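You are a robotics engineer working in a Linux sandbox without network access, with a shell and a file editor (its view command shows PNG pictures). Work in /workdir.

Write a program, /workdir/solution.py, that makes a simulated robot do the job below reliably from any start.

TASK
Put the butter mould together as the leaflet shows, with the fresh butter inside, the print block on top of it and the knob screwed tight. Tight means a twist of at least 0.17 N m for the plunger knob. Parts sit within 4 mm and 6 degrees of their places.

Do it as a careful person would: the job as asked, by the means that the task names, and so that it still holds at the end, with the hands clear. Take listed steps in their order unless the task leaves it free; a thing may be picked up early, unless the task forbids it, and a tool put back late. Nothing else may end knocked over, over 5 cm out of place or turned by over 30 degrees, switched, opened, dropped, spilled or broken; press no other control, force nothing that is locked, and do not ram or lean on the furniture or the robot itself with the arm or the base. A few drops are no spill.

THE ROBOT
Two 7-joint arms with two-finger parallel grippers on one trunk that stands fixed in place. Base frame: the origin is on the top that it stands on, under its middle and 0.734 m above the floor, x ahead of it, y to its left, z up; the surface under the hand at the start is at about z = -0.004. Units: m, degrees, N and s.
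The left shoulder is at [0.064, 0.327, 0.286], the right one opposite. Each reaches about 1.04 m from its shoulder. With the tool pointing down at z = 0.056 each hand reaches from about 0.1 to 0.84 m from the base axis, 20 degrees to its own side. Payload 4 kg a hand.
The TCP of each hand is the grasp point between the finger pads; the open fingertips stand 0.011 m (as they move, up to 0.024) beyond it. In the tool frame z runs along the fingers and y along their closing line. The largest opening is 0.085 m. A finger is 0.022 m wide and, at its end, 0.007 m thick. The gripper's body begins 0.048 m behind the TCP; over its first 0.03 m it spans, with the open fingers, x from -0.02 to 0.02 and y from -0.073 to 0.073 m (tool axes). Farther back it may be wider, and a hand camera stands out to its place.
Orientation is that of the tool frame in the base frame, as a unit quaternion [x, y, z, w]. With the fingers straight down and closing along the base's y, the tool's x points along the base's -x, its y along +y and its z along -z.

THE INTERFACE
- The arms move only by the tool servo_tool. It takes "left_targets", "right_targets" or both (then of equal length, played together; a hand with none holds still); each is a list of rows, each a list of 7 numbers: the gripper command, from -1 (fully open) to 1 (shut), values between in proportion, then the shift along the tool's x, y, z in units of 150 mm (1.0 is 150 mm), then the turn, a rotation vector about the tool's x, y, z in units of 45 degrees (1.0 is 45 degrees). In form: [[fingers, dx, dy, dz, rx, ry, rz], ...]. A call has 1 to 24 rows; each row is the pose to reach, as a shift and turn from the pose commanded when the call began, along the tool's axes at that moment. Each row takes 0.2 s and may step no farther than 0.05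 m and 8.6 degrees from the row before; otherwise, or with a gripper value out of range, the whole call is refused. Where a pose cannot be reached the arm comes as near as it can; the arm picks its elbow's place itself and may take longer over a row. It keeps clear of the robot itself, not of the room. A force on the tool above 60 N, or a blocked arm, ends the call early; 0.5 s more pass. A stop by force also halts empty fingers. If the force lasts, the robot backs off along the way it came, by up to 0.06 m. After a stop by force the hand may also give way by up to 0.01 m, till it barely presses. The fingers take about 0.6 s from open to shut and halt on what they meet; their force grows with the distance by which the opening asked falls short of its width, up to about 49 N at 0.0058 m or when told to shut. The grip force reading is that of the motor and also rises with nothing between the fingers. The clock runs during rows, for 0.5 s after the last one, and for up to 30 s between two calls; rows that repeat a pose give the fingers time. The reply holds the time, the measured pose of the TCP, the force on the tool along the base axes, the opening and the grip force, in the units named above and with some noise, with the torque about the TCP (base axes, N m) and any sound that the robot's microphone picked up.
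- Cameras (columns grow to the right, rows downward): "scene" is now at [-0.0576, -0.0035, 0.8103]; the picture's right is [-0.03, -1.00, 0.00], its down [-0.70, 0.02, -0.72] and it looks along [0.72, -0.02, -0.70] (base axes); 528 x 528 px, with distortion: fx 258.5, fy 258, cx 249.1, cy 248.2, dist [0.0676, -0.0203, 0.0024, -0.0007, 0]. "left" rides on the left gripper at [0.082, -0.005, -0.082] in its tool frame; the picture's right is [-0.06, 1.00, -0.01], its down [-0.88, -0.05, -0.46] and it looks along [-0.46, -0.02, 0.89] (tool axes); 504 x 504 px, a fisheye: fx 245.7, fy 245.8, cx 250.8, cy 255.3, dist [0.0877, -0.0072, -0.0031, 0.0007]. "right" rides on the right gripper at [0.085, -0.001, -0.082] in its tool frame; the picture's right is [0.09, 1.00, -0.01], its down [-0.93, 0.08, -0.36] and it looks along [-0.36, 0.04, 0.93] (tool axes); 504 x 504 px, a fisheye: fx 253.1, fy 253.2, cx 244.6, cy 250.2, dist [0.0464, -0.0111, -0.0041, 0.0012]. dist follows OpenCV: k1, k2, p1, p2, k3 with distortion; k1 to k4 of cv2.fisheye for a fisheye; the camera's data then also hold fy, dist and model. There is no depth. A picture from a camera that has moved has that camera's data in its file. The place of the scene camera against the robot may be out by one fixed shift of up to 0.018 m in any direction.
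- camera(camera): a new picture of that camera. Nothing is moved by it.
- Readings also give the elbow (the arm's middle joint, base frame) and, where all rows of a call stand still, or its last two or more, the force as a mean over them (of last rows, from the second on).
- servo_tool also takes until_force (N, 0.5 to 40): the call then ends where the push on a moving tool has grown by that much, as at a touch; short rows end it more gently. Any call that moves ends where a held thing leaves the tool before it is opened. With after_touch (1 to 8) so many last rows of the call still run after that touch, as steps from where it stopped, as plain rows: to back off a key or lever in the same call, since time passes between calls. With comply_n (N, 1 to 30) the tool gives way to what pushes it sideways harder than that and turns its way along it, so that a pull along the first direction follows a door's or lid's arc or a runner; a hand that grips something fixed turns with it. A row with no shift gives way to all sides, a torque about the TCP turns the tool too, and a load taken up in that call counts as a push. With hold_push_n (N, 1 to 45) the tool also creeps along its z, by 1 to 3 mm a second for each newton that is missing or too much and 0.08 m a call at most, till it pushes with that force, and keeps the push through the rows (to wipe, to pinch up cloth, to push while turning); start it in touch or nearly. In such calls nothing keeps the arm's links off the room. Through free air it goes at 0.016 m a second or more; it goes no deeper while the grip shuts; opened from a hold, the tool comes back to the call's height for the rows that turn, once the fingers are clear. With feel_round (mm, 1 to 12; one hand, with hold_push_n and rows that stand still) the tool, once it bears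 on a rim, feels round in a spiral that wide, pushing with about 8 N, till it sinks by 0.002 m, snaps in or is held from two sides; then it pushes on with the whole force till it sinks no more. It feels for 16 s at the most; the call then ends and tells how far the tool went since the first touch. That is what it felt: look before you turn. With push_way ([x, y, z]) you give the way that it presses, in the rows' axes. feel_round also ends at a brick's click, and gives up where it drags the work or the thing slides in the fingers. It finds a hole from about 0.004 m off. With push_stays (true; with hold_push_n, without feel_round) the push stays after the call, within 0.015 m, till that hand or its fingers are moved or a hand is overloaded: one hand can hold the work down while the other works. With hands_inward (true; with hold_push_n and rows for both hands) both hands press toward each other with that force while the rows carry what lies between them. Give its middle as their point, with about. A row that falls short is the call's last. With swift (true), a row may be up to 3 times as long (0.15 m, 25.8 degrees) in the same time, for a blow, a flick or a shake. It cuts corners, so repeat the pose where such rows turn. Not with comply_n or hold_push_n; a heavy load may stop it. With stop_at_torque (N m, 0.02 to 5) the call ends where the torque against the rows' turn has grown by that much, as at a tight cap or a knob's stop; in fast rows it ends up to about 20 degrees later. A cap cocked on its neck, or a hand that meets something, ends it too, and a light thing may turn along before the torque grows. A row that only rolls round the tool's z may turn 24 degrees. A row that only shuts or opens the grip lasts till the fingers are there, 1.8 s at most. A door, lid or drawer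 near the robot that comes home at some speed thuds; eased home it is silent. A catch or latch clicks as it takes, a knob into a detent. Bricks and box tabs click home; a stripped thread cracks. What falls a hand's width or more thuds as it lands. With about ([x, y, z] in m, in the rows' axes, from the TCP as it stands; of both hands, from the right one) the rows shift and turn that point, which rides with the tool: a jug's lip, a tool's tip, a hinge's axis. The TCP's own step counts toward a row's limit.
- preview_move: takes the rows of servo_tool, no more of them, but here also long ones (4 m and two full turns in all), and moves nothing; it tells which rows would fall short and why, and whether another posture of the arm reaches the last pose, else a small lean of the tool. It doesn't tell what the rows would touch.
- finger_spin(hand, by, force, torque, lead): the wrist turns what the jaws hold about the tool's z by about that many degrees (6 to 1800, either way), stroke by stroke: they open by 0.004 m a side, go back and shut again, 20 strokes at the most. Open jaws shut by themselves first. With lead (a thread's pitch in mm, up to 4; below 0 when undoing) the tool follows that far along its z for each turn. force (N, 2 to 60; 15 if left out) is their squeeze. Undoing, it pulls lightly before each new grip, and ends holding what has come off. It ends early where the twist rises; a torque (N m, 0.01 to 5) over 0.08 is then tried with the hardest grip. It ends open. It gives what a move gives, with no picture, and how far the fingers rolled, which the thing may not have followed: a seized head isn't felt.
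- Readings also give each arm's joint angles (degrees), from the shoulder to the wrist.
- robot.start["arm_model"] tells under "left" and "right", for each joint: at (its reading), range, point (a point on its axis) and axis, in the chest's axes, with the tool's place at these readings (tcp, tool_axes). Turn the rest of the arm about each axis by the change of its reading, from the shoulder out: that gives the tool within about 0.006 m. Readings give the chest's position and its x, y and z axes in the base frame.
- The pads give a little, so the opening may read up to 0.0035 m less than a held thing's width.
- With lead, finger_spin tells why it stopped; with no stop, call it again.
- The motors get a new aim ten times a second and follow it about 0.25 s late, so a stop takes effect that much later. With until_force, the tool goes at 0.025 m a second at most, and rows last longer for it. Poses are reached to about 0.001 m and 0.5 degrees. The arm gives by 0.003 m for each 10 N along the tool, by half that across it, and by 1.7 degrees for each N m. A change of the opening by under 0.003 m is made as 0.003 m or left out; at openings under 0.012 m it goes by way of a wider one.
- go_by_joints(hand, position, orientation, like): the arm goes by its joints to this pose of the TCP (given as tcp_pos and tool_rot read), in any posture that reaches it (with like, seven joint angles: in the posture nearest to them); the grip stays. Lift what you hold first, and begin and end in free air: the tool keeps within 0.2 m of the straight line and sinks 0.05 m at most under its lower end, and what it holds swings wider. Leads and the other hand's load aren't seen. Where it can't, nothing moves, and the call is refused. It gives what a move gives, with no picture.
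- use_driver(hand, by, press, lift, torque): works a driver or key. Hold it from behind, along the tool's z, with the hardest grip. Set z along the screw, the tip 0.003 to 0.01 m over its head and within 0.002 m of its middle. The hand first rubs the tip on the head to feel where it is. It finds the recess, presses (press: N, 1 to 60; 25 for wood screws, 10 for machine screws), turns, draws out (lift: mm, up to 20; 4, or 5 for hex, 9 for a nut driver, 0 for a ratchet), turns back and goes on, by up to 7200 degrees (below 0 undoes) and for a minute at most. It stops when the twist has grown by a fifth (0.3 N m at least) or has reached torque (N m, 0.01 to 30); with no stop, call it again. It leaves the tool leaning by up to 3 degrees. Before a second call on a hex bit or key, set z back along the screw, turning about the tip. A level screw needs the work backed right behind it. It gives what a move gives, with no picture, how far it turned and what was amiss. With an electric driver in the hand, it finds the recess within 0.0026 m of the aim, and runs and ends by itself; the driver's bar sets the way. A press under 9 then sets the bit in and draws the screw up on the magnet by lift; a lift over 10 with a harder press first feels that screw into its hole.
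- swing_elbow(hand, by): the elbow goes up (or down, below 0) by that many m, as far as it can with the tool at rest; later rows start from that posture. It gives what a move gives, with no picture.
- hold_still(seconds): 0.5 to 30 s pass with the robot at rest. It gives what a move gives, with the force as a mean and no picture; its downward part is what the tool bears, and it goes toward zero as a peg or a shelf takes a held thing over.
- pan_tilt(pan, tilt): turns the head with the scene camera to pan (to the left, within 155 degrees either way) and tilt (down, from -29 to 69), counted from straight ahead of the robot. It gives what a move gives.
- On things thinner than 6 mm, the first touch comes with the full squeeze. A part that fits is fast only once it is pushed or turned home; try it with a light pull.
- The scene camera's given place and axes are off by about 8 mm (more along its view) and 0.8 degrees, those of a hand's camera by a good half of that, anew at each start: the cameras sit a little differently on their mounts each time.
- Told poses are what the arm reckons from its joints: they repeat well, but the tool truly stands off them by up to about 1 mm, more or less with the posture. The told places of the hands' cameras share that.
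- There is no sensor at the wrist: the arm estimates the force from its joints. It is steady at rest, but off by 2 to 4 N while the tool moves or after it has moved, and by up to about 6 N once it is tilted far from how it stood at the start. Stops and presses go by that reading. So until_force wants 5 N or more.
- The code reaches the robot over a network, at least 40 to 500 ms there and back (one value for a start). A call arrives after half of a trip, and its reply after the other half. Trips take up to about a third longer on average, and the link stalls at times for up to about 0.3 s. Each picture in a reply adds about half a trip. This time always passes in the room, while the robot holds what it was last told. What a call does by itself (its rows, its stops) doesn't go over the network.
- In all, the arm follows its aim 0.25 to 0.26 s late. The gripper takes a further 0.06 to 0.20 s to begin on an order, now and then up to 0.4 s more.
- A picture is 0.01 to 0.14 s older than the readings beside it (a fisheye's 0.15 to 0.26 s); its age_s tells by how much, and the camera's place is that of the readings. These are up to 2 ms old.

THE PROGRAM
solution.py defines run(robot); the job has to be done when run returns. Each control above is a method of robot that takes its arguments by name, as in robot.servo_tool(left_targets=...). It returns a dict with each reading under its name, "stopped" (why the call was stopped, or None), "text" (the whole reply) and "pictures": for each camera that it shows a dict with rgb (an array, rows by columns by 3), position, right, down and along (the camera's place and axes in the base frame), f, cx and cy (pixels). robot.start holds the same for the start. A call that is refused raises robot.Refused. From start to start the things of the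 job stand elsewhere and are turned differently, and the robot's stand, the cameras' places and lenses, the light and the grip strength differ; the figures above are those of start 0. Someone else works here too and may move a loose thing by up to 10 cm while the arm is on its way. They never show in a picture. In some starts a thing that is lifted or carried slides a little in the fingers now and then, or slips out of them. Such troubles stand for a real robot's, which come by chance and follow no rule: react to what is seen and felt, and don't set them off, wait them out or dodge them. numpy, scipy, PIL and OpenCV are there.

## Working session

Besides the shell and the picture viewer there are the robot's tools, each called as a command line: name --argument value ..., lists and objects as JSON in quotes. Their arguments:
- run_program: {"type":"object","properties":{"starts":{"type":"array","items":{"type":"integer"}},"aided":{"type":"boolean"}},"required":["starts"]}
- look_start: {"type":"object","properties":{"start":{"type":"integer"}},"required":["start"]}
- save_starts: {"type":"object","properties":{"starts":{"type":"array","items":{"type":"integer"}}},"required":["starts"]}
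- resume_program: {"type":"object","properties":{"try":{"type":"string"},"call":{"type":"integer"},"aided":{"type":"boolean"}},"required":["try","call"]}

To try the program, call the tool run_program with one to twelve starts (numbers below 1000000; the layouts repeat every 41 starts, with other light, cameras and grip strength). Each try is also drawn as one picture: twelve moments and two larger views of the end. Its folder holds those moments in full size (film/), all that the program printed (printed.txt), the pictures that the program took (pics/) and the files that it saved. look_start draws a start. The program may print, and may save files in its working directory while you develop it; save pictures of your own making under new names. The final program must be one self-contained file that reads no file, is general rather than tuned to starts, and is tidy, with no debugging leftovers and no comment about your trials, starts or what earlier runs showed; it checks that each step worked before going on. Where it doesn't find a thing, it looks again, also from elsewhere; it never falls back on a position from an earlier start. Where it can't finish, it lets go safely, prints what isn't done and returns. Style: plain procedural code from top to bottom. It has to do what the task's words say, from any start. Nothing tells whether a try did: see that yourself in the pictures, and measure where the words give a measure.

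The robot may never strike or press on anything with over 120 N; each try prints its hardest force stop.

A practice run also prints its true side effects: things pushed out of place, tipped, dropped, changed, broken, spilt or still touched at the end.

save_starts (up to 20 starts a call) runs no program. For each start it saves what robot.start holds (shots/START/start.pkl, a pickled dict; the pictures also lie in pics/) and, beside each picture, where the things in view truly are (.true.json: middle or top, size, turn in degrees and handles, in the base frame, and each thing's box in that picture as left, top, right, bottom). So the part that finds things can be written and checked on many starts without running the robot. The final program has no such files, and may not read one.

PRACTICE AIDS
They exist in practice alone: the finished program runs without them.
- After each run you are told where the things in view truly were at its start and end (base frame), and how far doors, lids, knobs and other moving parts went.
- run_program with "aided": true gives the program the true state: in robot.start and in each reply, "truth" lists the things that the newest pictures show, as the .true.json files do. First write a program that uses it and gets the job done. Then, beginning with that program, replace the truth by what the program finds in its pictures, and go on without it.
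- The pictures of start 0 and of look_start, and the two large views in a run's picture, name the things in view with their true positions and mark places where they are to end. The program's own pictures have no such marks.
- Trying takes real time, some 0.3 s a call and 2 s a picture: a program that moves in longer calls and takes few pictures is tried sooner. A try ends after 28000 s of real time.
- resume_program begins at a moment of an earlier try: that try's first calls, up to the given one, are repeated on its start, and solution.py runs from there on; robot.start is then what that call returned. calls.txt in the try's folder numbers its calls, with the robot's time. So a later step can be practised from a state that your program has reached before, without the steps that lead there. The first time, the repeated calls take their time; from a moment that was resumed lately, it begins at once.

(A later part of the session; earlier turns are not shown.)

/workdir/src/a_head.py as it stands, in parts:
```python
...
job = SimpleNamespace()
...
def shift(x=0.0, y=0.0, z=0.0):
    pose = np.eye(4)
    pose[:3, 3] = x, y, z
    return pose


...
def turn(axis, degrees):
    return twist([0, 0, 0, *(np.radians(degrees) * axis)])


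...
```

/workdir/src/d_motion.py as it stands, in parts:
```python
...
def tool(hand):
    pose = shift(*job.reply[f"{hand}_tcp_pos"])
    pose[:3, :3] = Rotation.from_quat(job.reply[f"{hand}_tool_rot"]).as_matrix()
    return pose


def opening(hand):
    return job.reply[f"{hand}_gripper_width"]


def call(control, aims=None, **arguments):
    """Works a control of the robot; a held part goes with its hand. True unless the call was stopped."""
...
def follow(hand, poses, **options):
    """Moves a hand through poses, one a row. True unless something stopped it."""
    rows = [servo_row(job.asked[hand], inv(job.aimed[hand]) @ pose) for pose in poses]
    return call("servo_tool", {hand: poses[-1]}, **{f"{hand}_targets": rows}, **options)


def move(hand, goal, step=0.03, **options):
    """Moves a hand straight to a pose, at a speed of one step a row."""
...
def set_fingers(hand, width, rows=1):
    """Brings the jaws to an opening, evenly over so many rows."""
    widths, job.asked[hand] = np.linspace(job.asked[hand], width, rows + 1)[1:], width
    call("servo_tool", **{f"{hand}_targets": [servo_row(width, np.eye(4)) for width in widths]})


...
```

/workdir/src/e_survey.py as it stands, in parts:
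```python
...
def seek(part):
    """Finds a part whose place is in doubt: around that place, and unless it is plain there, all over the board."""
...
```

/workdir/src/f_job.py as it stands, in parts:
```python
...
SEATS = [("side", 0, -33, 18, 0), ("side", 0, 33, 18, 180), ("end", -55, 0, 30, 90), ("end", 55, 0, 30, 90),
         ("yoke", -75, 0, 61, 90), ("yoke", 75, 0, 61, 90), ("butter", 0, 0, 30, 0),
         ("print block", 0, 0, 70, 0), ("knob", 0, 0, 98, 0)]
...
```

```bash
cd /workdir && cat dev/build.py; cat dev/wrap.py; sed -n 1,60p dev/x1.py; tail -40 runs/016_start*/printed.txt | head -60
```

```text
"""build.py [final] | with EXTRA.py | resume RUN CALL EXTRA.py: concatenates src/*.py into solution.py.
resume embeds the job state of the last camera call <= CALL and runs experiment() from EXTRA.py"""
import sys,glob,pickle,base64
text=''.join(open(f).read() for f in sorted(glob.glob('/workdir/src/*.py')))
if 'final' in sys.argv: text=''.join(l for l in text.splitlines(True) if '#DBG' not in l)
else:
    if 'with' in sys.argv: text+='\n\n'+open(sys.argv[2]).read()
    if 'resume' in sys.argv:
        L=pickle.load(open(f'/workdir/runs/{sys.argv[2]}/log.pkl','rb'))['log'][:int(sys.argv[3])]
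        st=[e['state'] for e in L if e.get('state')][-1]
        text+='\n\n'+open(sys.argv[4]).read()+f'''
def run(robot):
    import pickle,base64
    vars(job).update(pickle.loads(base64.b64decode({base64.b64encode(pickle.dumps(st))!r})))
    job.robot=robot;job.reply=robot.hold_still(seconds=0.5)
    experiment()
'''
    text+=open('/workdir/dev/wrap.py').read()
compile(text,'solution.py','exec');open('/workdir/solution.py','w').write(text);print(len(text.splitlines()),'lines')


# ================= development wrapper =================
import pickle as _pickle, copy as _copy, time as _time, traceback as _tb
_LOG, _TXT = [], []
def mm(x): return np.round(np.asarray(x) * 1000, 1).tolist()
def delta(a, b):
    d = inv(a) @ b
    return "d%s r%s" % (mm(d[:3, 3]), np.round(np.degrees(rotation_vector(d)), 1).tolist())
def dbg(*a): _TXT.append("    " + " ".join(("%.4g" % x if isinstance(x, float) else str(x)) for x in a).replace("np.float64", "").replace("np.float32", ""))
def _state(): return _copy.deepcopy({k: v for k, v in vars(job).items() if k not in ("robot", "reply", "views")})
class _Proxy:
    def __init__(s, r): s.r, s.start, s.Refused = r, {k: v for k, v in r.start.items() if k != "truth"}, r.Refused
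    def __getattr__(s, name):
        def f(**kw):
            n = len(_LOG) + 1
            try: r = getattr(s.r, name)(**kw)
            except s.Refused as e:
                _LOG.append(dict(name=name, kw=kw, refused=str(e))); _TXT.append(f"{n} {name} REFUSED {e}"); raise
            e = dict(name=name, kw=kw, reply={k: v for k, v in r.items() if k != "pictures"}, state=_state() if name == "camera" else None)
            e["pictures"] = {c: {k: v for k, v in p.items() if k != "rgb"} for c, p in (r.get("pictures") or {}).items()}
            _LOG.append(e)
            h = kw.get("hand") or ("left" if "left_targets" in kw else "right" if "right_targets" in kw else None)
            if h:
                known = ("clock", "left_", "right_", "chest", "head", "left joints allow", "right joints allow")
                extra = [l for l in r["text"].split("\n") if not l.startswith(known)]
                opts = {k: v for k, v in kw.items() if k not in ("hand", "position", "orientation", "like", h + "_targets")}
                _TXT.append(f"{n} t{r['clock']} {name[:5]} {h[0]} {opts or ''} p{mm(r[h + '_tcp_pos'])} F{r[h + '_wrist_force']} w{mm(r[h + '_gripper_width'])} g{r[h + '_finger_force']}" + (f" q{np.round(r[h + '_joint angles']).astype(int).tolist()}" if name != "servo_tool" else "") + (f" {extra}" if extra else ""))
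            elif name != "hold_still": _TXT.append(f"{n} {name} {list(kw.values())}")
            return {k: v for k, v in r.items() if k != "truth"}
        return f
_run = run
def run(robot):
    t0 = _time.process_time()
    try: _run(_Proxy(robot))
    except Exception:
        _TXT.append(_tb.format_exc()); print(_tb.format_exc().strip().split("\n")[-1][:200])
    print("cpu %.0f calls %d" % (_time.process_time() - t0, len(_LOG)))
    open("log.txt", "w").write("\n".join(_TXT) + "\n")
    _pickle.dump(dict(log=_LOG, start={k: v for k, v in robot.start.items()}, end=_state()), open("log.pkl", "wb"))
def tr():
    T=job.robot.r.camera(camera='scene')['truth']
    return [(t['name'][-5:],[round(1000*c) for c in t['centre']],t['yaw']) for t in T if t['name'][-4:] in('base','lock','knob')]
def probe(hand,start):
    print('spun',job.reply['stopped'],tr())
    move(hand,job.aimed[hand]);call('hold_still',seconds=1);print('free',job.reply[hand+'_torque'][2])
    set_fingers(hand,0);p0=tool(hand)
    for a in (0,.5,.5,.5,.5,1,1,2,2,4,4):
        move(hand,job.aimed[hand]@turn(Z,a));h=job.reply.get('heard');call('hold_still',seconds=.5)
        print(round(np.degrees(rotation_vector(inv(p0)@tool(hand))[2]),1),job.reply[hand+'_torque'][2],h,[t[2] for t in tr()])
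    set_fingers(hand,.045);call('hold_still',seconds=1);print('free',job.reply[hand+'_torque'][2],tr())
def experiment():
    job.loose[-1].seat=SEATS[-1]
    tighten()tail: option used in invalid context -- 4
```

```bash
cd /workdir && for d in runs/014* runs/015* runs/016* runs/017*; do echo == $d; head -c 700 $d/printed.txt; done | head -90; d=$(ls -d runs/016* | head -1); grep -n "^def run" $d/solution.py
```

```text
== runs/014_start5
[396.8  38.1 160.2] [[397, 38, 95], [398, 38, 136]]
(-4, 0) [-3.8, 0.6] [-3.4, 0.8, 154.9] 5.3 [[397, 38, 95], [394, 39, 142]]
(-3, 0) [-2.3, 0.6] [-2.6, 0.9, 155.1] 5.0 [[398, 38, 95], [395, 39, 141]]
(-2.5, 0) [-2.0, 0.3] [-2.0, 1.0, 155.3] 4.3 [[398, 38, 95], [395, 40, 142]]
(-2, 0) [-1.8, 0.8] [-1.6, 1.2, 155.2] 5.1 [[398, 39, 95], [396, 39, 142]]
(-1.5, 0) [-1.2, 0.3] [-1.3, 0.4, 153.3] 2.3 [[396, 40, 107], [396, 39, 142]]
(-1, 0) [-0.9, 0.6] [-0.8, 0.9, 153.3] 1.7 [[396, 40, 107], [396, 39, 142]]
(-0.5, 0) [-0.3, 0.9] [-0.1, 0.9, 153.3] 2.9 [[397, 40, 107], [397, 39, 142]]
(0, 0) [0.1, 0.9] [0.1, 1.0, 153.3] 1.9 [[397, 40, 106], [397, 40, 141]]
(1, 0) [0.3, 0.6] [0.5, 0.9, 153.6] 2.7 [== runs/015_start1
a end is not to be found
a end is not to be found
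the end is not where it was
a end is not to be found
a end is not to be found
a end is not to be found
a end is not to be found
the end is not where it was
a end is not to be found
a end is not to be found
a end is not to be found
a end is not to be found
a end is not to be found
not done: [('end', -55, 0, 30, 90), ('end', 55, 0, 30, 90), ('yoke', -75, 0, 61, 90), ('yoke', 75, 0, 61, 90), ('butter', 0, 0, 30, 0), ('print block', 0, 0, 70, 0), ('knob', 0, 0, 98, 0)]
cpu 87 calls 489
== runs/015_start10
a end is not to be found
a end is not to be found
a end is not to be found
a end is not to be found
a end is not to be found
a end is not to be found
a end is not to be found
a end is not to be found
a end is not to be found
a end is not to be found
a end is not to be found
a end is not to be found
a end is not to be found
a end is not to be found
a end is not to be found
not done: [('side', 0, -33, 18, 0), ('side', 0, 33, 18, 180), ('end', -55, 0, 30, 90), ('end', 55, 0, 30, 90), ('yoke', -75, 0, 61, 90), ('yoke', 75, 0, 61, 90), ('butter', 0, 0, 30, 0), ('print block', 0, 0, 70, 0), ('knob', 0, 0, 98, 0)]
cpu 84 calls 452
== runs/015_start11
a end is not to be found
a end is not to be found
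a end is not to be found
a end is not to be found
a end is not to be found
a end is not to be found
a end is not to be found
a end is not to be found
a end is not to be found
a end is not to be found
a end is not to be found
a end is not to be found
a end is not to be found
a end is not to be found
a end is not to be found
not done: [('side', 0, -33, 18, 0), ('side', 0, 33, 18, 180), ('end', -55, 0, 30, 90), ('end', 55, 0, 30, 90), ('yoke', -75, 0, 61, 90), ('yoke', 75, 0, 61, 90), ('butter', 0, 0, 30, 0), ('print block', 0, 0, 70, 0), ('knob', 0, 0, 98, 0)]
cpu 91 calls 451
== runs/015_start12
a end is not to be found
a end is not to be found
a end is not to be found
a end is not to be found
a end is not to be found
a end is not to be found
a end is not to be found
a end is not to be found
a end is not to be found
a end is not to be found
a end is not to be found
a end is not to be found
a end is not to be found
a end is not to be found
a end is not to be found
not done: [('side', 0, -33, 18, 0), ('side', 0, 33, 18, 180), ('end', -55, 0, 30, 90), ('end', 55, 0, 30, 90), ('yoke', -75, 0, 61, 90), ('yoke', 75, 0, 61, 90), ('butter', 0, 0, 30, 0), ('print block', 0, 0, 70, 0), ('knob', 0, 0, 98, 0)]
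cpu 90 calls 451
== runs/015_start13
a end is not to be found
a end is not to be found
a end is not to be found
a end is not to be found
a end is not to be found
a end is not to be found
a end is not to be found
a end is not to be found
a end is not to be found
1441:def run(robot):
1497:def run(robot):
```

```bash
cd /workdir && cat > dev/x4.py <<'EOF'
def close_on(hand, part, grip):
    T=[t for t in job.robot.r.camera(camera=hand)['truth'] if 'fresh butter' in t['name']][0]
    W=T['size'][1];print('W true %.1f est %.1f'%(W*1000,grip.width*1000))
    rnd=np.random.default_rng(1);p0=job.aimed[hand]
    for s in (1.0,1.3,1.6,1.9,2.2,2.5,2.8,3.1,3.4):
        out=[];ws=[]
        for k in range(4 if s<1.5 else 14):
            job.asked[hand]=W-s/1000+0.006
            follow(hand,[p0]*2+[p0@shift(y=rnd.uniform(-.0006,.0006))@turn(Z,rnd.uniform(-.7,.7))])
            set_fingers(hand,W-s/1000,20)
            f=job.reply[hand+'_finger_force'];out.append('%.1f%s'%(f,'!' if job.reply['stopped'] else ''));ws.append(opening(hand)-job.asked[hand])
            if s>1.5 and f<.35 and len(out)>1 and float(out[-2].strip('!'))<.35:
                print(s,*out,'BROKEN');raise SystemError
        print(s,*out,'| %.2f'%(1000*np.mean(ws)))
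    raise SystemError
SEATS[:]=[SEATS[6]]+SEATS[:6]+SEATS[7:]
def settle_doubts():
    b=job.loose[0]
    if b.pose is None: seek(b)
    job.setbacks=4
EOF
python3 dev/build.py with dev/x4.py
```

```text
1766 lines
```

run_program --starts '[34,0,1,3,8,28]' --aided true

```text
start 34: the program ran to its end; ended at 715 s after 248 calls; force stops 0; side effects: butter pat broken; picture: runs/027_start34/film.png
truly, at the start (base frame, m): mould base middle [0.423, -0.007, 0.024], turned 43.0 degrees; long mould side middle [0.205, -0.16, 0.041], turned 43.0 degrees; short mould end middle [0.325, -0.187, 0.035], turned -137.0 degrees; yoke middle [0.199, -0.254, 0.024], turned 169.0 degrees; long mould side middle [0.587, 0.202, 0.041], turned 43.0 degrees; short mould end middle [0.608, 0.081, 0.035], turned -137.0 degrees; yoke middle [0.704, 0.2, 0.024], turned -134.0 degrees; block of fresh butter middle [0.456, -0.226, 0.028], turned -42.0 degrees; print block middle [0.389, -0.292, 0.028], turned -176.0 degrees; plunger knob middle [0.656, 0.079, 0.027], turned 144.0 degrees; butter mould leaflet middle [0.254, 0.159, 0.13], turned 44.0 degrees; black work board middle [0.463, -0.05, 0.009], turned 43.0 degrees
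truly, at the end (base frame, m): mould base middle [0.423, -0.007, 0.024], turned 43.0 degrees; long mould side middle [0.205, -0.16, 0.041], turned 43.0 degrees; short mould end middle [0.325, -0.187, 0.035], turned -137.0 degrees; yoke middle [0.199, -0.254, 0.024], turned 169.0 degrees; long mould side middle [0.587, 0.202, 0.041], turned 43.0 degrees; short mould end middle [0.608, 0.081, 0.035], turned -137.0 degrees; yoke middle [0.704, 0.2, 0.024], turned -134.0 degrees; block of fresh butter middle [0.457, -0.227, 0.028], turned -42.0 degrees; print block middle [0.389, -0.292, 0.028], turned -176.0 degrees; plunger knob middle [0.656, 0.079, 0.027], turned 144.0 degrees; black work board middle [0.463, -0.05, 0.009], turned 43.0 degrees; butter mould leaflet middle [0.254, 0.159, 0.13], turned 44.0 degrees
W true 50.0 est 49.8
1.0 0.9 0.4 1.0 0.5 | 0.60
1.3 1.6 0.9 0.6 0.6 | 0.67
1.6 1.8 1.0 1.0 2.0 1.3 0.9 1.4 1.1 1.1 2.1 1.2 1.2 2.5 1.4 | 0.56
1.9 2.3 1.7 1.2 1.8 1.5 2.1 2.2 2.4 1.4 0.9 2.3 1.3 2.3 1.6 | 0.56
2.2 2.4 1.6 2.8 1.4 2.6 1.6 2.3 1.5 2.1 2.6 2.6 1.0 2.3 1.7 | 0.75
2.5 2.3 3.2 2.2 2.8 1.6 2.6 3.3 2.1 3.0 1.5 1.6 4.0 2.1 2.5 | 0.81
2.8 3.6 2.8 3.5 2.6 3.6 2.9 3.5 3.2 2.8 3.9 2.5 2.7 4.3 2.5 | 0.93
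3.1 3.0 3.1 3.6 3.9 3.8 19.5! 0.1 0.6 0.0 0.0 BROKEN
SystemError
cpu 17 calls 247

start 0: the program ran to its end; ended at 756 s after 247 calls; force stops 0; side effects: butter pat broken; picture: runs/027_start0/film.png
truly, at the start (base frame, m): mould base middle [0.431, 0.012, 0.023], turned 85.0 degrees; long mould side middle [0.367, -0.251, 0.041], turned 85.0 degrees; short mould end middle [0.477, -0.192, 0.035], turned -95.0 degrees; yoke middle [0.574, -0.121, 0.023], turned 168.0 degrees; long mould side middle [0.416, 0.283, 0.041], turned 85.0 degrees; short mould end middle [0.513, 0.204, 0.035], turned -95.0 degrees; yoke middle [0.501, 0.368, 0.023], turned -82.0 degrees; block of fresh butter middle [0.591, -0.24, 0.028], turned 132.0 degrees; print block middle [0.618, 0.076, 0.028], turned 173.0 degrees; plunger knob middle [0.638, 0.212, 0.026], turned -149.0 degrees; black work board middle [0.49, 0.007, 0.008], turned 85.0 degrees; butter mould leaflet middle [0.179, 0.009, 0.129], turned 81.0 degrees
truly, at the end (base frame, m): mould base middle [0.431, 0.012, 0.023], turned 85.0 degrees; long mould side middle [0.367, -0.251, 0.041], turned 85.0 degrees; short mould end middle [0.477, -0.192, 0.035], turned -95.0 degrees; yoke middle [0.574, -0.121, 0.023], turned 168.0 degrees; long mould side middle [0.416, 0.283, 0.041], turned 85.0 degrees; short mould end middle [0.513, 0.204, 0.035], turned -95.0 degrees; yoke middle [0.501, 0.368, 0.023], turned -82.0 degrees; block of fresh butter middle [0.592, -0.241, 0.028], turned 132.0 degrees; print block middle [0.618, 0.076, 0.028], turned 173.0 degrees; plunger knob middle [0.638, 0.212, 0.026], turned -149.0 degrees; black work board middle [0.49, 0.007, 0.008], turned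 85.0 degrees; butter mould leaflet middle [0.179, 0.009, 0.129], turned 81.0 degrees
W true 51.0 est 50.7
1.0 1.6 0.2 0.5 0.1 | 0.50
1.3 1.2 1.6 1.5 1.5 | 0.35
1.6 1.3 0.9 2.0 1.2 0.7 1.2 1.7 1.9 1.7 1.1 1.6 1.9 1.3 1.1 | 0.59
1.9 2.4 2.1 2.7 1.1 1.9 2.4 2.4 1.7 1.3 2.3 1.3 2.5 2.0 2.7 | 0.70
2.2 2.4 2.6 2.1 2.9 1.2 2.3 2.0 2.6 2.0 3.1 1.7 2.9 1.8 2.6 | 0.74
2.5 4.1 2.4 3.1 2.7 3.2 2.0 3.2 3.6 2.1 2.8 2.2 3.3 2.2 2.2 | 0.84
2.8 3.4 4.3 7.8! 3.3 2.3 3.3 3.8 2.6 3.2 3.9 8.0! 3.0 3.4 6.2 | 0.76
3.1 4.0 4.7 4.5 5.7! 4.4 7.0 4.4 7.7 0.2! 0.0 BROKEN
SystemError
cpu 17 calls 246

start 1: the program ran to its end; ended at 626 s after 203 calls; force stops 0; side effects: butter pat broken; picture: runs/027_start1/film.png
truly, at the start (base frame, m): mould base middle [0.472, -0.028, 0.018], turned 92.0 degrees; long mould side middle [0.442, -0.289, 0.035], turned 92.0 degrees; short mould end middle [0.541, -0.219, 0.029], turned 92.0 degrees; yoke middle [0.627, -0.242, 0.018], turned 91.0 degrees; long mould side middle [0.425, 0.231, 0.035], turned 92.0 degrees; short mould end middle [0.55, 0.151, 0.029], turned -79.0 degrees; yoke middle [0.542, 0.271, 0.018], turned -143.0 degrees; block of fresh butter middle [0.615, -0.329, 0.023], turned 135.0 degrees; print block middle [0.677, 0.012, 0.023], turned -50.0 degrees; plunger knob middle [0.593, 0.198, 0.021], turned 18.0 degrees; black work board middle [0.53, -0.026, 0.003], turned 92.0 degrees; butter mould leaflet middle [0.221, 0.037, 0.124], turned 88.0 degrees
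truly, at the end (base frame, m): mould base middle [0.472, -0.028, 0.018], turned 92.0 degrees; long mould side middle [0.442, -0.289, 0.035], turned 92.0 degrees; short mould end middle [0.541, -0.219, 0.029], turned 92.0 degrees; yoke middle [0.627, -0.242, 0.018], turned 91.0 degrees; long mould side middle [0.425, 0.231, 0.035], turned 92.0 degrees; short mould end middle [0.55, 0.151, 0.029], turned -79.0 degrees; yoke middle [0.542, 0.271, 0.018], turned -143.0 degrees; block of fresh butter middle [0.617, -0.332, 0.023], turned 135.0 degrees; print block middle [0.677, 0.012, 0.023], turned -50.0 degrees; plunger knob middle [0.593, 0.198, 0.021], turned 18.0 degrees; black work board middle [0.53, -0.026, 0.003], turned 92.0 degrees; butter mould leaflet middle [0.221, 0.037, 0.124], turned 88.0 degrees
W true 49.0 est 49.3
1.0 1.2 1.6 0.8 2.1 | 0.50
1.3 2.4 1.0 2.8 1.6 | 0.50
1.6 3.3 2.1 2.0 3.4 2.5 2.0 3.2 1.9 1.5 3.4 2.0 1.6 2.8 2.4 | 0.54
1.9 3.0 1.8 2.3 2.4 2.5 3.6 3.7 1.9 2.9 2.7 3.3 2.9 2.0 3.4 | 0.67
2.2 2.1 3.7 2.8 3.5 3.3 3.5 2.4 4.0 2.8 4.9 2.6 4.5 3.1 3.4 | 0.77
2.5 2.7 3.8 3.1 3.4 3.2 4.0 2.5 3.7 2.5 3.9 2.5 3.7 2.9 3.7 | 0.90
2.8 0.0 0.0 BROKEN
SystemError
cpu 17 calls 202

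start 3: the program ran to its end; ended at 734 s after 263 calls; force stops 0; side effects: butter pat broken; picture: runs/027_start3/film.png
truly, at the start (base frame, m): mould base middle [0.425, 0.04, 0.026], turned 45.0 degrees; long mould side middle [0.214, -0.115, 0.043], turned 45.0 degrees; short mould end middle [0.333, -0.139, 0.037], turned 45.0 degrees; yoke middle [0.177, -0.05, 0.021], turned 49.0 degrees; long mould side middle [0.582, 0.25, 0.043], turned 45.0 degrees; short mould end middle [0.606, 0.131, 0.037], turned -135.0 degrees; yoke middle [0.78, 0.216, 0.026], turned -118.0 degrees; block of fresh butter middle [0.363, -0.27, 0.031], turned 59.0 degrees; print block middle [0.559, -0.12, 0.031], turned 33.0 degrees; plunger knob middle [0.593, 0.21, 0.029], turned 42.0 degrees; butter mould leaflet middle [0.307, 0.255, 0.133], turned 47.0 degrees; black work board middle [0.466, -0.001, 0.011], turned 45.0 degrees
truly, at the end (base frame, m): mould base middle [0.425, 0.04, 0.026], turned 45.0 degrees; long mould side middle [0.214, -0.115, 0.043], turned 45.0 degrees; short mould end middle [0.333, -0.139, 0.037], turned 45.0 degrees; yoke middle [0.177, -0.05, 0.021], turned 49.0 degrees; long mould side middle [0.582, 0.25, 0.043], turned 45.0 degrees; short mould end middle [0.606, 0.131, 0.037], turned -135.0 degrees; yoke middle [0.78, 0.216, 0.026], turned -118.0 degrees; block of fresh butter middle [0.366, -0.269, 0.031], turned 59.0 degrees; print block middle [0.559, -0.12, 0.031], turned 33.0 degrees; plunger knob middle [0.593, 0.21, 0.029], turned 42.0 degrees; butter mould leaflet middle [0.307, 0.255, 0.133], turned 47.0 degrees; black work board middle [0.466, -0.001, 0.011], turned 45.0 degrees
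W true 49.0 est 48.9
1.0 1.6 1.4 0.2 1.0 | 0.58
1.3 2.1 1.6 1.2 1.2 | 0.55
1.6 2.4 2.0 2.2 2.7 1.9 2.2 1.5 2.3 2.3 1.8 1.7 2.3 1.7 1.7 | 0.53
1.9 2.9 2.5 1.8 2.6 2.2 2.3 2.9 2.7 2.5 2.7 2.1 1.9 3.4 2.4 | 0.61
2.2 3.5 2.5 3.7 2.7 2.5 3.3 2.7 3.7 2.4 1.7 2.8 2.7 3.3 2.8 | 0.65
2.5 4.0 2.8 3.9 2.8 3.8 2.9 3.6 2.7 4.0 3.1 3.8 2.6 4.5 3.6 | 0.67
2.8 4.1 3.3 4.7 3.6 4.6 3.2 4.1 2.5 3.8 3.1 4.3 3.3 4.5 3.4! | 0.89
3.1 4.0 3.1 4.1 3.0 4.0 2.7 4.4 3.2 3.8 2.7 3.8 3.2 4.3 2.5 | 0.70
3.4 4.1 0.0 0.0 BROKEN
SystemError
cpu 18 calls 262

start 8: the program ran to its end; ended at 525 s after 193 calls; force stops 0; side effects: butter pat broken; picture: runs/027_start8/film.png
truly, at the start (base frame, m): mould base middle [0.414, 0.074, 0.025], turned 46.0 degrees; long mould side middle [0.201, -0.092, 0.043], turned 46.0 degrees; short mould end middle [0.324, -0.114, 0.037], turned 46.0 degrees; yoke middle [0.294, -0.278, 0.025], turned -27.0 degrees; long mould side middle [0.557, 0.314, 0.043], turned 51.0 degrees; short mould end middle [0.598, 0.173, 0.037], turned 47.0 degrees; yoke middle [0.722, 0.269, 0.025], turned -88.0 degrees; block of fresh butter middle [0.537, -0.056, 0.03], turned -109.0 degrees; print block middle [0.622, 0.007, 0.03], turned -91.0 degrees; plunger knob middle [0.669, 0.143, 0.028], turned -87.0 degrees; butter mould leaflet middle [0.232, 0.236, 0.131], turned 44.0 degrees
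truly, at the end (base frame, m): mould base middle [0.414, 0.074, 0.025], turned 46.0 degrees; long mould side middle [0.201, -0.092, 0.043], turned 46.0 degrees; short mould end middle [0.324, -0.114, 0.037], turned 46.0 degrees; yoke middle [0.294, -0.278, 0.025], turned -27.0 degrees; long mould side middle [0.557, 0.314, 0.043], turned 51.0 degrees; short mould end middle [0.597, 0.173, 0.037], turned 47.0 degrees; yoke middle [0.722, 0.269, 0.025], turned -88.0 degrees; block of fresh butter middle [0.538, -0.055, 0.03], turned -109.0 degrees; print block middle [0.622, 0.007, 0.03], turned -91.0 degrees; plunger knob middle [0.669, 0.143, 0.028], turned -87.0 degrees; black work board middle [0.457, 0.033, 0.01], turned 46.0 degrees; butter mould leaflet middle [0.232, 0.236, 0.131], turned 44.0 degrees
W true 50.0 est 50.5
1.0 1.8 2.1 2.7 1.8 | 0.40
1.3 1.7 2.9 1.8 1.9 | 0.60
1.6 2.5 2.4 3.8 2.8 2.0 3.0 2.5 3.9 3.2 1.8 3.5 2.6 3.5 2.8 | 0.63
1.9 3.9 2.6 3.7 2.6 3.9 3.8 3.7 3.6 4.1 3.3 3.8 2.5 3.8 2.9 | 0.74
2.2 3.8 10.6! 4.3 3.2 4.6 3.1 4.2 2.9 4.1 3.2 4.0 3.6 3.9 5.4 | 0.76
2.5 3.5 4.3 4.3! 5.4! 3.6 4.2 4.1! 1.1! 4.7 0.1 0.0 BROKEN
SystemError
cpu 16 calls 192

start 28: the program ran to its end; ended at 495 s after 188 calls; force stops 0; side effects: butter pat broken; picture: runs/027_start28/film.png
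truly, at the start (base frame, m): mould base middle [0.479, 0.041, 0.017], turned 38.0 degrees; long mould side middle [0.259, -0.086, 0.033], turned 38.0 degrees; short mould end middle [0.371, -0.122, 0.028], turned 38.0 degrees; yoke middle [0.286, -0.169, 0.017], turned -169.0 degrees; long mould side middle [0.653, 0.227, 0.033], turned 38.0 degrees; short mould end middle [0.663, 0.11, 0.028], turned -142.0 degrees; yoke middle [0.745, 0.212, 0.017], turned 111.0 degrees; block of fresh butter middle [0.481, -0.203, 0.021], turned 60.0 degrees; print block middle [0.587, -0.074, 0.021], turned -149.0 degrees; plunger knob middle [0.806, 0.076, 0.02], turned 134.0 degrees; butter mould leaflet middle [0.325, 0.241, 0.124], turned 42.0 degrees; black work board middle [0.514, -0.002, 0.003], turned 38.0 degrees
truly, at the end (base frame, m): mould base middle [0.479, 0.041, 0.017], turned 38.0 degrees; long mould side middle [0.259, -0.086, 0.033], turned 38.0 degrees; short mould end middle [0.371, -0.122, 0.028], turned 38.0 degrees; yoke middle [0.286, -0.169, 0.017], turned -169.0 degrees; long mould side middle [0.653, 0.227, 0.033], turned 38.0 degrees; short mould end middle [0.662, 0.11, 0.028], turned -142.0 degrees; yoke middle [0.745, 0.212, 0.017], turned 111.0 degrees; block of fresh butter middle [0.481, -0.201, 0.021], turned 61.0 degrees; print block middle [0.587, -0.074, 0.021], turned -149.0 degrees; plunger knob middle [0.806, 0.076, 0.02], turned 134.0 degrees; black work board middle [0.514, -0.002, 0.003], turned 38.0 degrees; butter mould leaflet middle [0.325, 0.241, 0.124], turned 42.0 degrees
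W true 47.0 est 47.5
1.0 2.3 1.6 2.5 1.4 | 0.50
1.3 2.7 2.6 1.4 2.7 | 0.60
1.6 2.6 3.1 2.3 3.2 2.2 3.3 2.8 2.9 2.8 3.5 2.8 3.1 2.9 3.7 | 0.69
1.9 2.4 3.8 1.9 3.9 3.1 3.3 2.5 3.6 2.7 3.5 2.0 3.6 2.5 3.4 | 0.90
2.2 4.7 3.1 3.5 4.5 3.9 3.7 4.6 3.2 3.4 3.5 4.1 3.6! 3.8 4.6 | 0.89
2.5 9.1 4.7 8.2 4.8 5.1 0.3! 0.0 BROKEN
SystemError
cpu 17 calls 187
```

```bash
cd /workdir && cat > dev/x5.py <<'EOF'
def close_on(hand, part, grip):
    def T():
        t=[t for t in job.robot.r.camera(camera=hand)['truth'] if 'fresh butter' in t['name']][0];return np.array(t['centre'])-tool(hand)[:3,3]
    W=grip.width;p0=job.aimed[hand]
    for s in (1.7,1.4,1.1,.9,.7,.5):
        set_fingers(hand,W-s/1000+0.006)
        set_fingers(hand,W-s/1000,20)
        f=job.reply[hand+'_finger_force'];t0=T()
        move(hand,shift(z=.012)@p0,.007);f1=job.reply[hand+'_finger_force']
        move(hand,shift(z=.03)@p0,.02);move(hand,shift(z=.012)@p0,.02)
        call('hold_still',seconds=10)
        d=T()-t0;print(s,f,f1,job.reply[hand+'_finger_force'],np.round(d*1000).astype(int).tolist(),end=' | ')
        if d[2]<-.008: break
        move(hand,shift(z=-d[2])@p0,.004);set_fingers(hand,W+.005);move(hand,p0,.004)
    raise SystemError
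SEATS[:]=[SEATS[6]]+SEATS[:6]+SEATS[7:]
def settle_doubts():
    b=job.loose[0]
    if b.pose is None: seek(b)
    job.setbacks=4
EOF
python3 dev/build.py with dev/x5.py
```

```text
1766 lines
```

run_program --starts '[4,5,6,9,10,13]' --aided true

```text
start 4: the program ran to its end; ended at 227 s after 90 calls; force stops 0; side effects: butter pat is still touched; picture: runs/028_start4/film.png
truly, at the start (base frame, m): mould base middle [0.478, 0.053, 0.022], turned 41.0 degrees; long mould side middle [0.255, -0.091, 0.039], turned 41.0 degrees; short mould end middle [0.373, -0.123, 0.033], turned 41.0 degrees; yoke middle [0.281, -0.145, 0.022], turned 164.0 degrees; long mould side middle [0.65, 0.257, 0.039], turned 41.0 degrees; short mould end middle [0.666, 0.135, 0.033], turned -139.0 degrees; yoke middle [0.704, 0.205, 0.022], turned 117.0 degrees; block of fresh butter middle [0.431, -0.19, 0.026], turned 129.0 degrees; print block middle [0.62, -0.002, 0.026], turned -46.0 degrees; plunger knob middle [0.822, 0.039, 0.013], turned 17.0 degrees; black work board middle [0.516, 0.01, 0.007], turned 41.0 degrees; butter mould leaflet middle [0.277, 0.193, 0.128], turned 42.0 degrees
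truly, at the end (base frame, m): mould base middle [0.478, 0.053, 0.022], turned 41.0 degrees; long mould side middle [0.255, -0.091, 0.039], turned 41.0 degrees; short mould end middle [0.373, -0.123, 0.033], turned 41.0 degrees; yoke middle [0.281, -0.145, 0.022], turned 164.0 degrees; long mould side middle [0.65, 0.257, 0.039], turned 41.0 degrees; short mould end middle [0.666, 0.135, 0.033], turned -139.0 degrees; yoke middle [0.704, 0.205, 0.022], turned 117.0 degrees; block of fresh butter middle [0.43, -0.19, 0.028], turned 129.0 degrees; print block middle [0.62, -0.002, 0.026], turned -46.0 degrees; plunger knob middle [0.822, 0.039, 0.013], turned 17.0 degrees; black work board middle [0.516, 0.01, 0.007], turned 41.0 degrees; butter mould leaflet middle [0.277, 0.193, 0.128], turned 42.0 degrees
1.7 1.8 1.4 1.9 [-1, 0, 0] | 1.4 0.6 5.1 4.8 [0, -1, -10] | SystemError
cpu 18 calls 86

start 5: the program ran to its end; ended at 287 s after 122 calls; force stops 0; side effects: butter pat is still touched; picture: runs/028_start5/film.png
truly, at the start (base frame, m): mould base middle [0.397, 0.038, 0.02], turned 51.0 degrees; long mould side middle [0.197, -0.147, 0.038], turned 51.0 degrees; short mould end middle [0.322, -0.158, 0.032], turned -129.0 degrees; yoke middle [0.322, -0.23, 0.02], turned -84.0 degrees; long mould side middle [0.535, 0.274, 0.038], turned 51.0 degrees; short mould end middle [0.581, 0.147, 0.032], turned -127.0 degrees; yoke middle [0.725, 0.168, 0.02], turned -59.0 degrees; block of fresh butter middle [0.44, -0.251, 0.025], turned 118.0 degrees; print block middle [0.64, -0.014, 0.025], turned -67.0 degrees; plunger knob middle [0.582, -0.078, 0.023], turned 141.0 degrees; black work board middle [0.444, 0.001, 0.005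], turned 51.0 degrees; butter mould leaflet middle [0.226, 0.222, 0.125], turned 57.0 degrees
truly, at the end (base frame, m): mould base middle [0.397, 0.038, 0.02], turned 51.0 degrees; long mould side middle [0.197, -0.147, 0.038], turned 51.0 degrees; short mould end middle [0.322, -0.158, 0.032], turned -129.0 degrees; yoke middle [0.322, -0.23, 0.02], turned -84.0 degrees; long mould side middle [0.535, 0.274, 0.038], turned 51.0 degrees; short mould end middle [0.581, 0.147, 0.032], turned -127.0 degrees; yoke middle [0.725, 0.168, 0.02], turned -59.0 degrees; block of fresh butter middle [0.44, -0.253, 0.024], turned 119.0 degrees; print block middle [0.64, -0.014, 0.025], turned -67.0 degrees; plunger knob middle [0.582, -0.078, 0.023], turned 141.0 degrees; black work board middle [0.444, 0.001, 0.005], turned 51.0 degrees; butter mould leaflet middle [0.226, 0.222, 0.125], turned 57.0 degrees
1.7 3.1 2.5 1.5 [1, -1, 0] | 1.4 1.3 0.6 0.7 [0, 0, 0] | 1.1 0.9 0.6 0.3 [0, 0, 0] | 0.9 0.1 0.5 0.6 [0, 0, -3] | 0.7 0.5 0.2 0.8 [0, -2, -14] | SystemError
cpu 16 calls 112

start 6: the program ran to its end; ended at 216 s after 90 calls; force stops 0; side effects: butter pat is still touched; picture: runs/028_start6/film.png
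truly, at the start (base frame, m): mould base middle [0.449, 0.039, 0.02], turned 41.0 degrees; long mould side middle [0.232, -0.1, 0.037], turned 41.0 degrees; short mould end middle [0.347, -0.131, 0.032], turned 41.0 degrees; yoke middle [0.35, -0.284, 0.02], turned -10.0 degrees; long mould side middle [0.616, 0.234, 0.037], turned 41.0 degrees; short mould end middle [0.631, 0.116, 0.032], turned -141.0 degrees; yoke middle [0.804, 0.141, 0.02], turned 119.0 degrees; block of fresh butter middle [0.669, -0.034, 0.025], turned -164.0 degrees; print block middle [0.485, -0.179, 0.025], turned -8.0 degrees; plunger knob middle [0.611, 0.176, 0.024], turned -74.0 degrees; black work board middle [0.486, -0.004, 0.006], turned 41.0 degrees; butter mould leaflet middle [0.267, 0.218, 0.128], turned 38.0 degrees
truly, at the end (base frame, m): mould base middle [0.449, 0.039, 0.02], turned 41.0 degrees; long mould side middle [0.232, -0.1, 0.037], turned 41.0 degrees; short mould end middle [0.347, -0.131, 0.032], turned 41.0 degrees; yoke middle [0.35, -0.284, 0.02], turned -10.0 degrees; long mould side middle [0.616, 0.234, 0.037], turned 41.0 degrees; short mould end middle [0.631, 0.116, 0.032], turned -141.0 degrees; yoke middle [0.804, 0.141, 0.02], turned 119.0 degrees; block of fresh butter middle [0.669, -0.035, 0.025], turned -164.0 degrees; print block middle [0.485, -0.179, 0.025], turned -8.0 degrees; plunger knob middle [0.611, 0.176, 0.024], turned -74.0 degrees; black work board middle [0.486, -0.004, 0.006], turned 41.0 degrees; butter mould leaflet middle [0.267, 0.218, 0.128], turned 38.0 degrees
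1.7 2.9 1.5 2.1 [0, 0, 0] | 1.4 0.9 0.7 0.8 [0, -1, -12] | SystemError
cpu 17 calls 86

start 9: the program ran to its end; ended at 221 s after 90 calls; force stops 0; side effects: butter pat is still touched; picture: runs/028_start9/film.png
truly, at the start (base frame, m): mould base middle [0.422, 0.048, 0.024], turned 42.0 degrees; long mould side middle [0.198, -0.098, 0.042], turned 42.0 degrees; short mould end middle [0.318, -0.129, 0.036], turned 42.0 degrees; yoke middle [0.464, -0.191, 0.024], turned 140.0 degrees; long mould side middle [0.594, 0.253, 0.042], turned 42.0 degrees; short mould end middle [0.612, 0.155, 0.036], turned 51.0 degrees; yoke middle [0.702, 0.138, 0.024], turned -135.0 degrees; block of fresh butter middle [0.587, -0.102, 0.029], turned 49.0 degrees; print block middle [0.572, -0.027, 0.029], turned -141.0 degrees; plunger knob middle [0.706, 0.051, 0.027], turned 170.0 degrees; black work board middle [0.461, 0.004, 0.009], turned 42.0 degrees; butter mould leaflet middle [0.259, 0.224, 0.13], turned 40.0 degrees
truly, at the end (base frame, m): mould base middle [0.422, 0.048, 0.024], turned 42.0 degrees; long mould side middle [0.198, -0.098, 0.042], turned 42.0 degrees; short mould end middle [0.318, -0.129, 0.036], turned 42.0 degrees; yoke middle [0.464, -0.191, 0.024], turned 140.0 degrees; long mould side middle [0.594, 0.253, 0.042], turned 42.0 degrees; short mould end middle [0.612, 0.155, 0.036], turned 51.0 degrees; yoke middle [0.702, 0.138, 0.024], turned -135.0 degrees; block of fresh butter middle [0.588, -0.102, 0.029], turned 49.0 degrees; print block middle [0.572, -0.027, 0.029], turned -141.0 degrees; plunger knob middle [0.706, 0.051, 0.027], turned 170.0 degrees; black work board middle [0.461, 0.004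, 0.009], turned 42.0 degrees; butter mould leaflet middle [0.259, 0.224, 0.13], turned 40.0 degrees
1.7 2.3 2.3 2.1 [0, 0, 0] | 1.4 0.3 0.9 0.8 [0, 0, -13] | SystemError
cpu 17 calls 86

start 10: the program ran to its end; ended at 221 s after 90 calls; force stops 0; side effects: butter pat is still touched; picture: runs/028_start10/film.png
truly, at the start (base frame, m): mould base middle [0.439, 0.022, 0.019], turned 43.0 degrees; long mould side middle [0.226, -0.122, 0.036], turned 43.0 degrees; short mould end middle [0.342, -0.151, 0.03], turned 43.0 degrees; yoke middle [0.488, -0.154, 0.019], turned 118.0 degrees; long mould side middle [0.602, 0.223, 0.036], turned -138.0 degrees; short mould end middle [0.62, 0.105, 0.03], turned -137.0 degrees; yoke middle [0.736, 0.193, 0.019], turned 94.0 degrees; block of fresh butter middle [0.343, -0.305, 0.023], turned -142.0 degrees; print block middle [0.606, -0.034, 0.023], turned 81.0 degrees; plunger knob middle [0.666, 0.053, 0.022], turned 177.0 degrees; butter mould leaflet middle [0.28, 0.224, 0.126], turned 47.0 degrees; black work board middle [0.478, -0.019, 0.004], turned 43.0 degrees
truly, at the end (base frame, m): mould base middle [0.439, 0.022, 0.019], turned 43.0 degrees; long mould side middle [0.226, -0.122, 0.036], turned 43.0 degrees; short mould end middle [0.342, -0.151, 0.03], turned 43.0 degrees; yoke middle [0.488, -0.154, 0.019], turned 118.0 degrees; long mould side middle [0.602, 0.223, 0.036], turned -138.0 degrees; short mould end middle [0.62, 0.105, 0.03], turned -137.0 degrees; yoke middle [0.736, 0.193, 0.019], turned 94.0 degrees; block of fresh butter middle [0.344, -0.306, 0.023], turned -139.0 degrees; print block middle [0.606, -0.034, 0.023], turned 81.0 degrees; plunger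 knob middle [0.666, 0.053, 0.022], turned 177.0 degrees; black work board middle [0.478, -0.019, 0.004], turned 43.0 degrees; butter mould leaflet middle [0.28, 0.224, 0.126], turned 47.0 degrees
1.7 1.3 1.4 1.2 [0, -1, 1] | 1.4 1.0 0.6 0.1 [1, -1, -13] | SystemError
cpu 17 calls 86

start 13: the program ran to its end; ended at 201 s after 90 calls; force stops 0; side effects: butter pat is still touched; picture: runs/028_start13/film.png
truly, at the start (base frame, m): mould base middle [0.437, 0.035, 0.022], turned 43.0 degrees; long mould side middle [0.22, -0.117, 0.04], turned 43.0 degrees; short mould end middle [0.339, -0.144, 0.034], turned 43.0 degrees; yoke middle [0.382, -0.283, 0.022], turned -54.0 degrees; long mould side middle [0.601, 0.243, 0.04], turned 43.0 degrees; short mould end middle [0.622, 0.122, 0.034], turned -139.0 degrees; yoke middle [0.707, 0.267, 0.022], turned -49.0 degrees; block of fresh butter middle [0.293, -0.213, 0.027], turned -151.0 degrees; print block middle [0.632, -0.039, 0.027], turned 20.0 degrees; plunger knob middle [0.754, 0.054, 0.026], turned 100.0 degrees; black work board middle [0.477, -0.007, 0.008], turned 43.0 degrees; butter mould leaflet middle [0.285, 0.227, 0.129], turned 45.0 degrees
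truly, at the end (base frame, m): mould base middle [0.437, 0.035, 0.022], turned 43.0 degrees; long mould side middle [0.22, -0.117, 0.04], turned 43.0 degrees; short mould end middle [0.339, -0.144, 0.034], turned 43.0 degrees; yoke middle [0.382, -0.283, 0.022], turned -54.0 degrees; long mould side middle [0.601, 0.243, 0.04], turned 43.0 degrees; short mould end middle [0.622, 0.122, 0.034], turned -139.0 degrees; yoke middle [0.707, 0.267, 0.022], turned -49.0 degrees; block of fresh butter middle [0.293, -0.213, 0.027], turned -151.0 degrees; print block middle [0.632, -0.039, 0.027], turned 20.0 degrees; plunger knob middle [0.754, 0.054, 0.026], turned 100.0 degrees; black work board middle [0.477, -0.007, 0.008], turned 43.0 degrees; butter mould leaflet middle [0.285, 0.227, 0.129], turned 45.0 degrees
1.7 1.8 1.4 1.3 [-1, 0, 0] | 1.4 0.9 5.0 4.8 [0, 0, -12] | SystemError
cpu 17 calls 86
```

```bash
cd /workdir && cat > solution.py <<'EOF'
import numpy as np
def run(robot):
    def go(*ws): return robot.servo_tool(right_targets=[[1-2*w/85,0,0,0,0,0,0] for w in ws])
    def rd(n=6):
        v=[robot.hold_still(seconds=.5)['right_gripper_width']*1000 for _ in range(n)];return np.mean(v),np.std(v)
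    o=[]
    for x in np.arange(53,54.01,.2):
        go(70);go(x);o.append('%.1f:%.2f(%.2f)'%(x,*rd()))
    print('A',*o);o=[]
    for d in np.arange(.3,3.7,.3):
        go(70);go(53.6);a=rd(4)[0];go(53.6-d);o.append('%.1f:%.2f'%(d,a-rd(4)[0]))
    print('B',*o);o=[]
    for n in (2,4,5,6,8,9,10,11,12,14,15,16,18,19,20,20,20,21,22,24):
        go(70);go(53.6);a=rd(4)[0];go(*(53.6-.3*np.arange(1,n+1)));o.append('%.1f:%.2f'%(n*.3,a-rd(4)[0]))
    print('C',*o)
EOF
```

```text
(no output)
```

run_program --starts '[34]' --aided true

```text
start 34: the program ran to its end; ended at 540 s after 400 calls; force stops 0; side effects: none; picture: runs/029_start34/film.png
truly, at the start (base frame, m): mould base middle [0.423, -0.007, 0.024], turned 43.0 degrees; long mould side middle [0.205, -0.16, 0.041], turned 43.0 degrees; short mould end middle [0.325, -0.187, 0.035], turned -137.0 degrees; yoke middle [0.199, -0.254, 0.024], turned 169.0 degrees; long mould side middle [0.587, 0.202, 0.041], turned 43.0 degrees; short mould end middle [0.608, 0.081, 0.035], turned -137.0 degrees; yoke middle [0.704, 0.2, 0.024], turned -134.0 degrees; block of fresh butter middle [0.456, -0.226, 0.028], turned -42.0 degrees; print block middle [0.389, -0.292, 0.028], turned -176.0 degrees; plunger knob middle [0.656, 0.079, 0.027], turned 144.0 degrees; butter mould leaflet middle [0.254, 0.159, 0.13], turned 44.0 degrees; black work board middle [0.463, -0.05, 0.009], turned 43.0 degrees
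truly, at the end (base frame, m): mould base middle [0.423, -0.007, 0.024], turned 43.0 degrees; long mould side middle [0.205, -0.16, 0.041], turned 43.0 degrees; short mould end middle [0.325, -0.187, 0.035], turned -137.0 degrees; yoke middle [0.199, -0.254, 0.024], turned 169.0 degrees; long mould side middle [0.587, 0.202, 0.041], turned 43.0 degrees; short mould end middle [0.608, 0.081, 0.035], turned -137.0 degrees; yoke middle [0.704, 0.2, 0.024], turned -134.0 degrees; block of fresh butter middle [0.456, -0.226, 0.028], turned -42.0 degrees; print block middle [0.389, -0.292, 0.028], turned -176.0 degrees; plunger knob middle [0.656, 0.079, 0.027], turned 144.0 degrees; butter mould leaflet middle [0.254, 0.159, 0.13], turned 44.0 degrees; black work board middle [0.463, -0.05, 0.009], turned 43.0 degrees
A 53.0:53.10(0.00) 53.2:53.10(0.00) 53.4:53.10(0.00) 53.6:53.10(0.00) 53.8:54.50(0.00) 54.0:54.50(0.00)
B 0.3:0.00 0.6:0.00 0.9:0.00 1.2:0.00 1.5:0.00 1.8:0.00 2.1:0.00 2.4:2.60 2.7:3.20 3.0:3.20 3.3:4.00 3.6:4.00
C 0.6:0.00 1.2:0.00 1.5:0.00 1.8:3.20 2.4:3.20 2.7:3.20 3.0:3.20 3.3:3.20 3.6:3.20 4.2:3.20 4.5:3.20 4.8:6.40 5.4:5.80 5.7:5.80 6.0:5.80 6.0:5.80 6.0:5.80 6.3:5.80 6.6:5.80 7.2:5.80
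```

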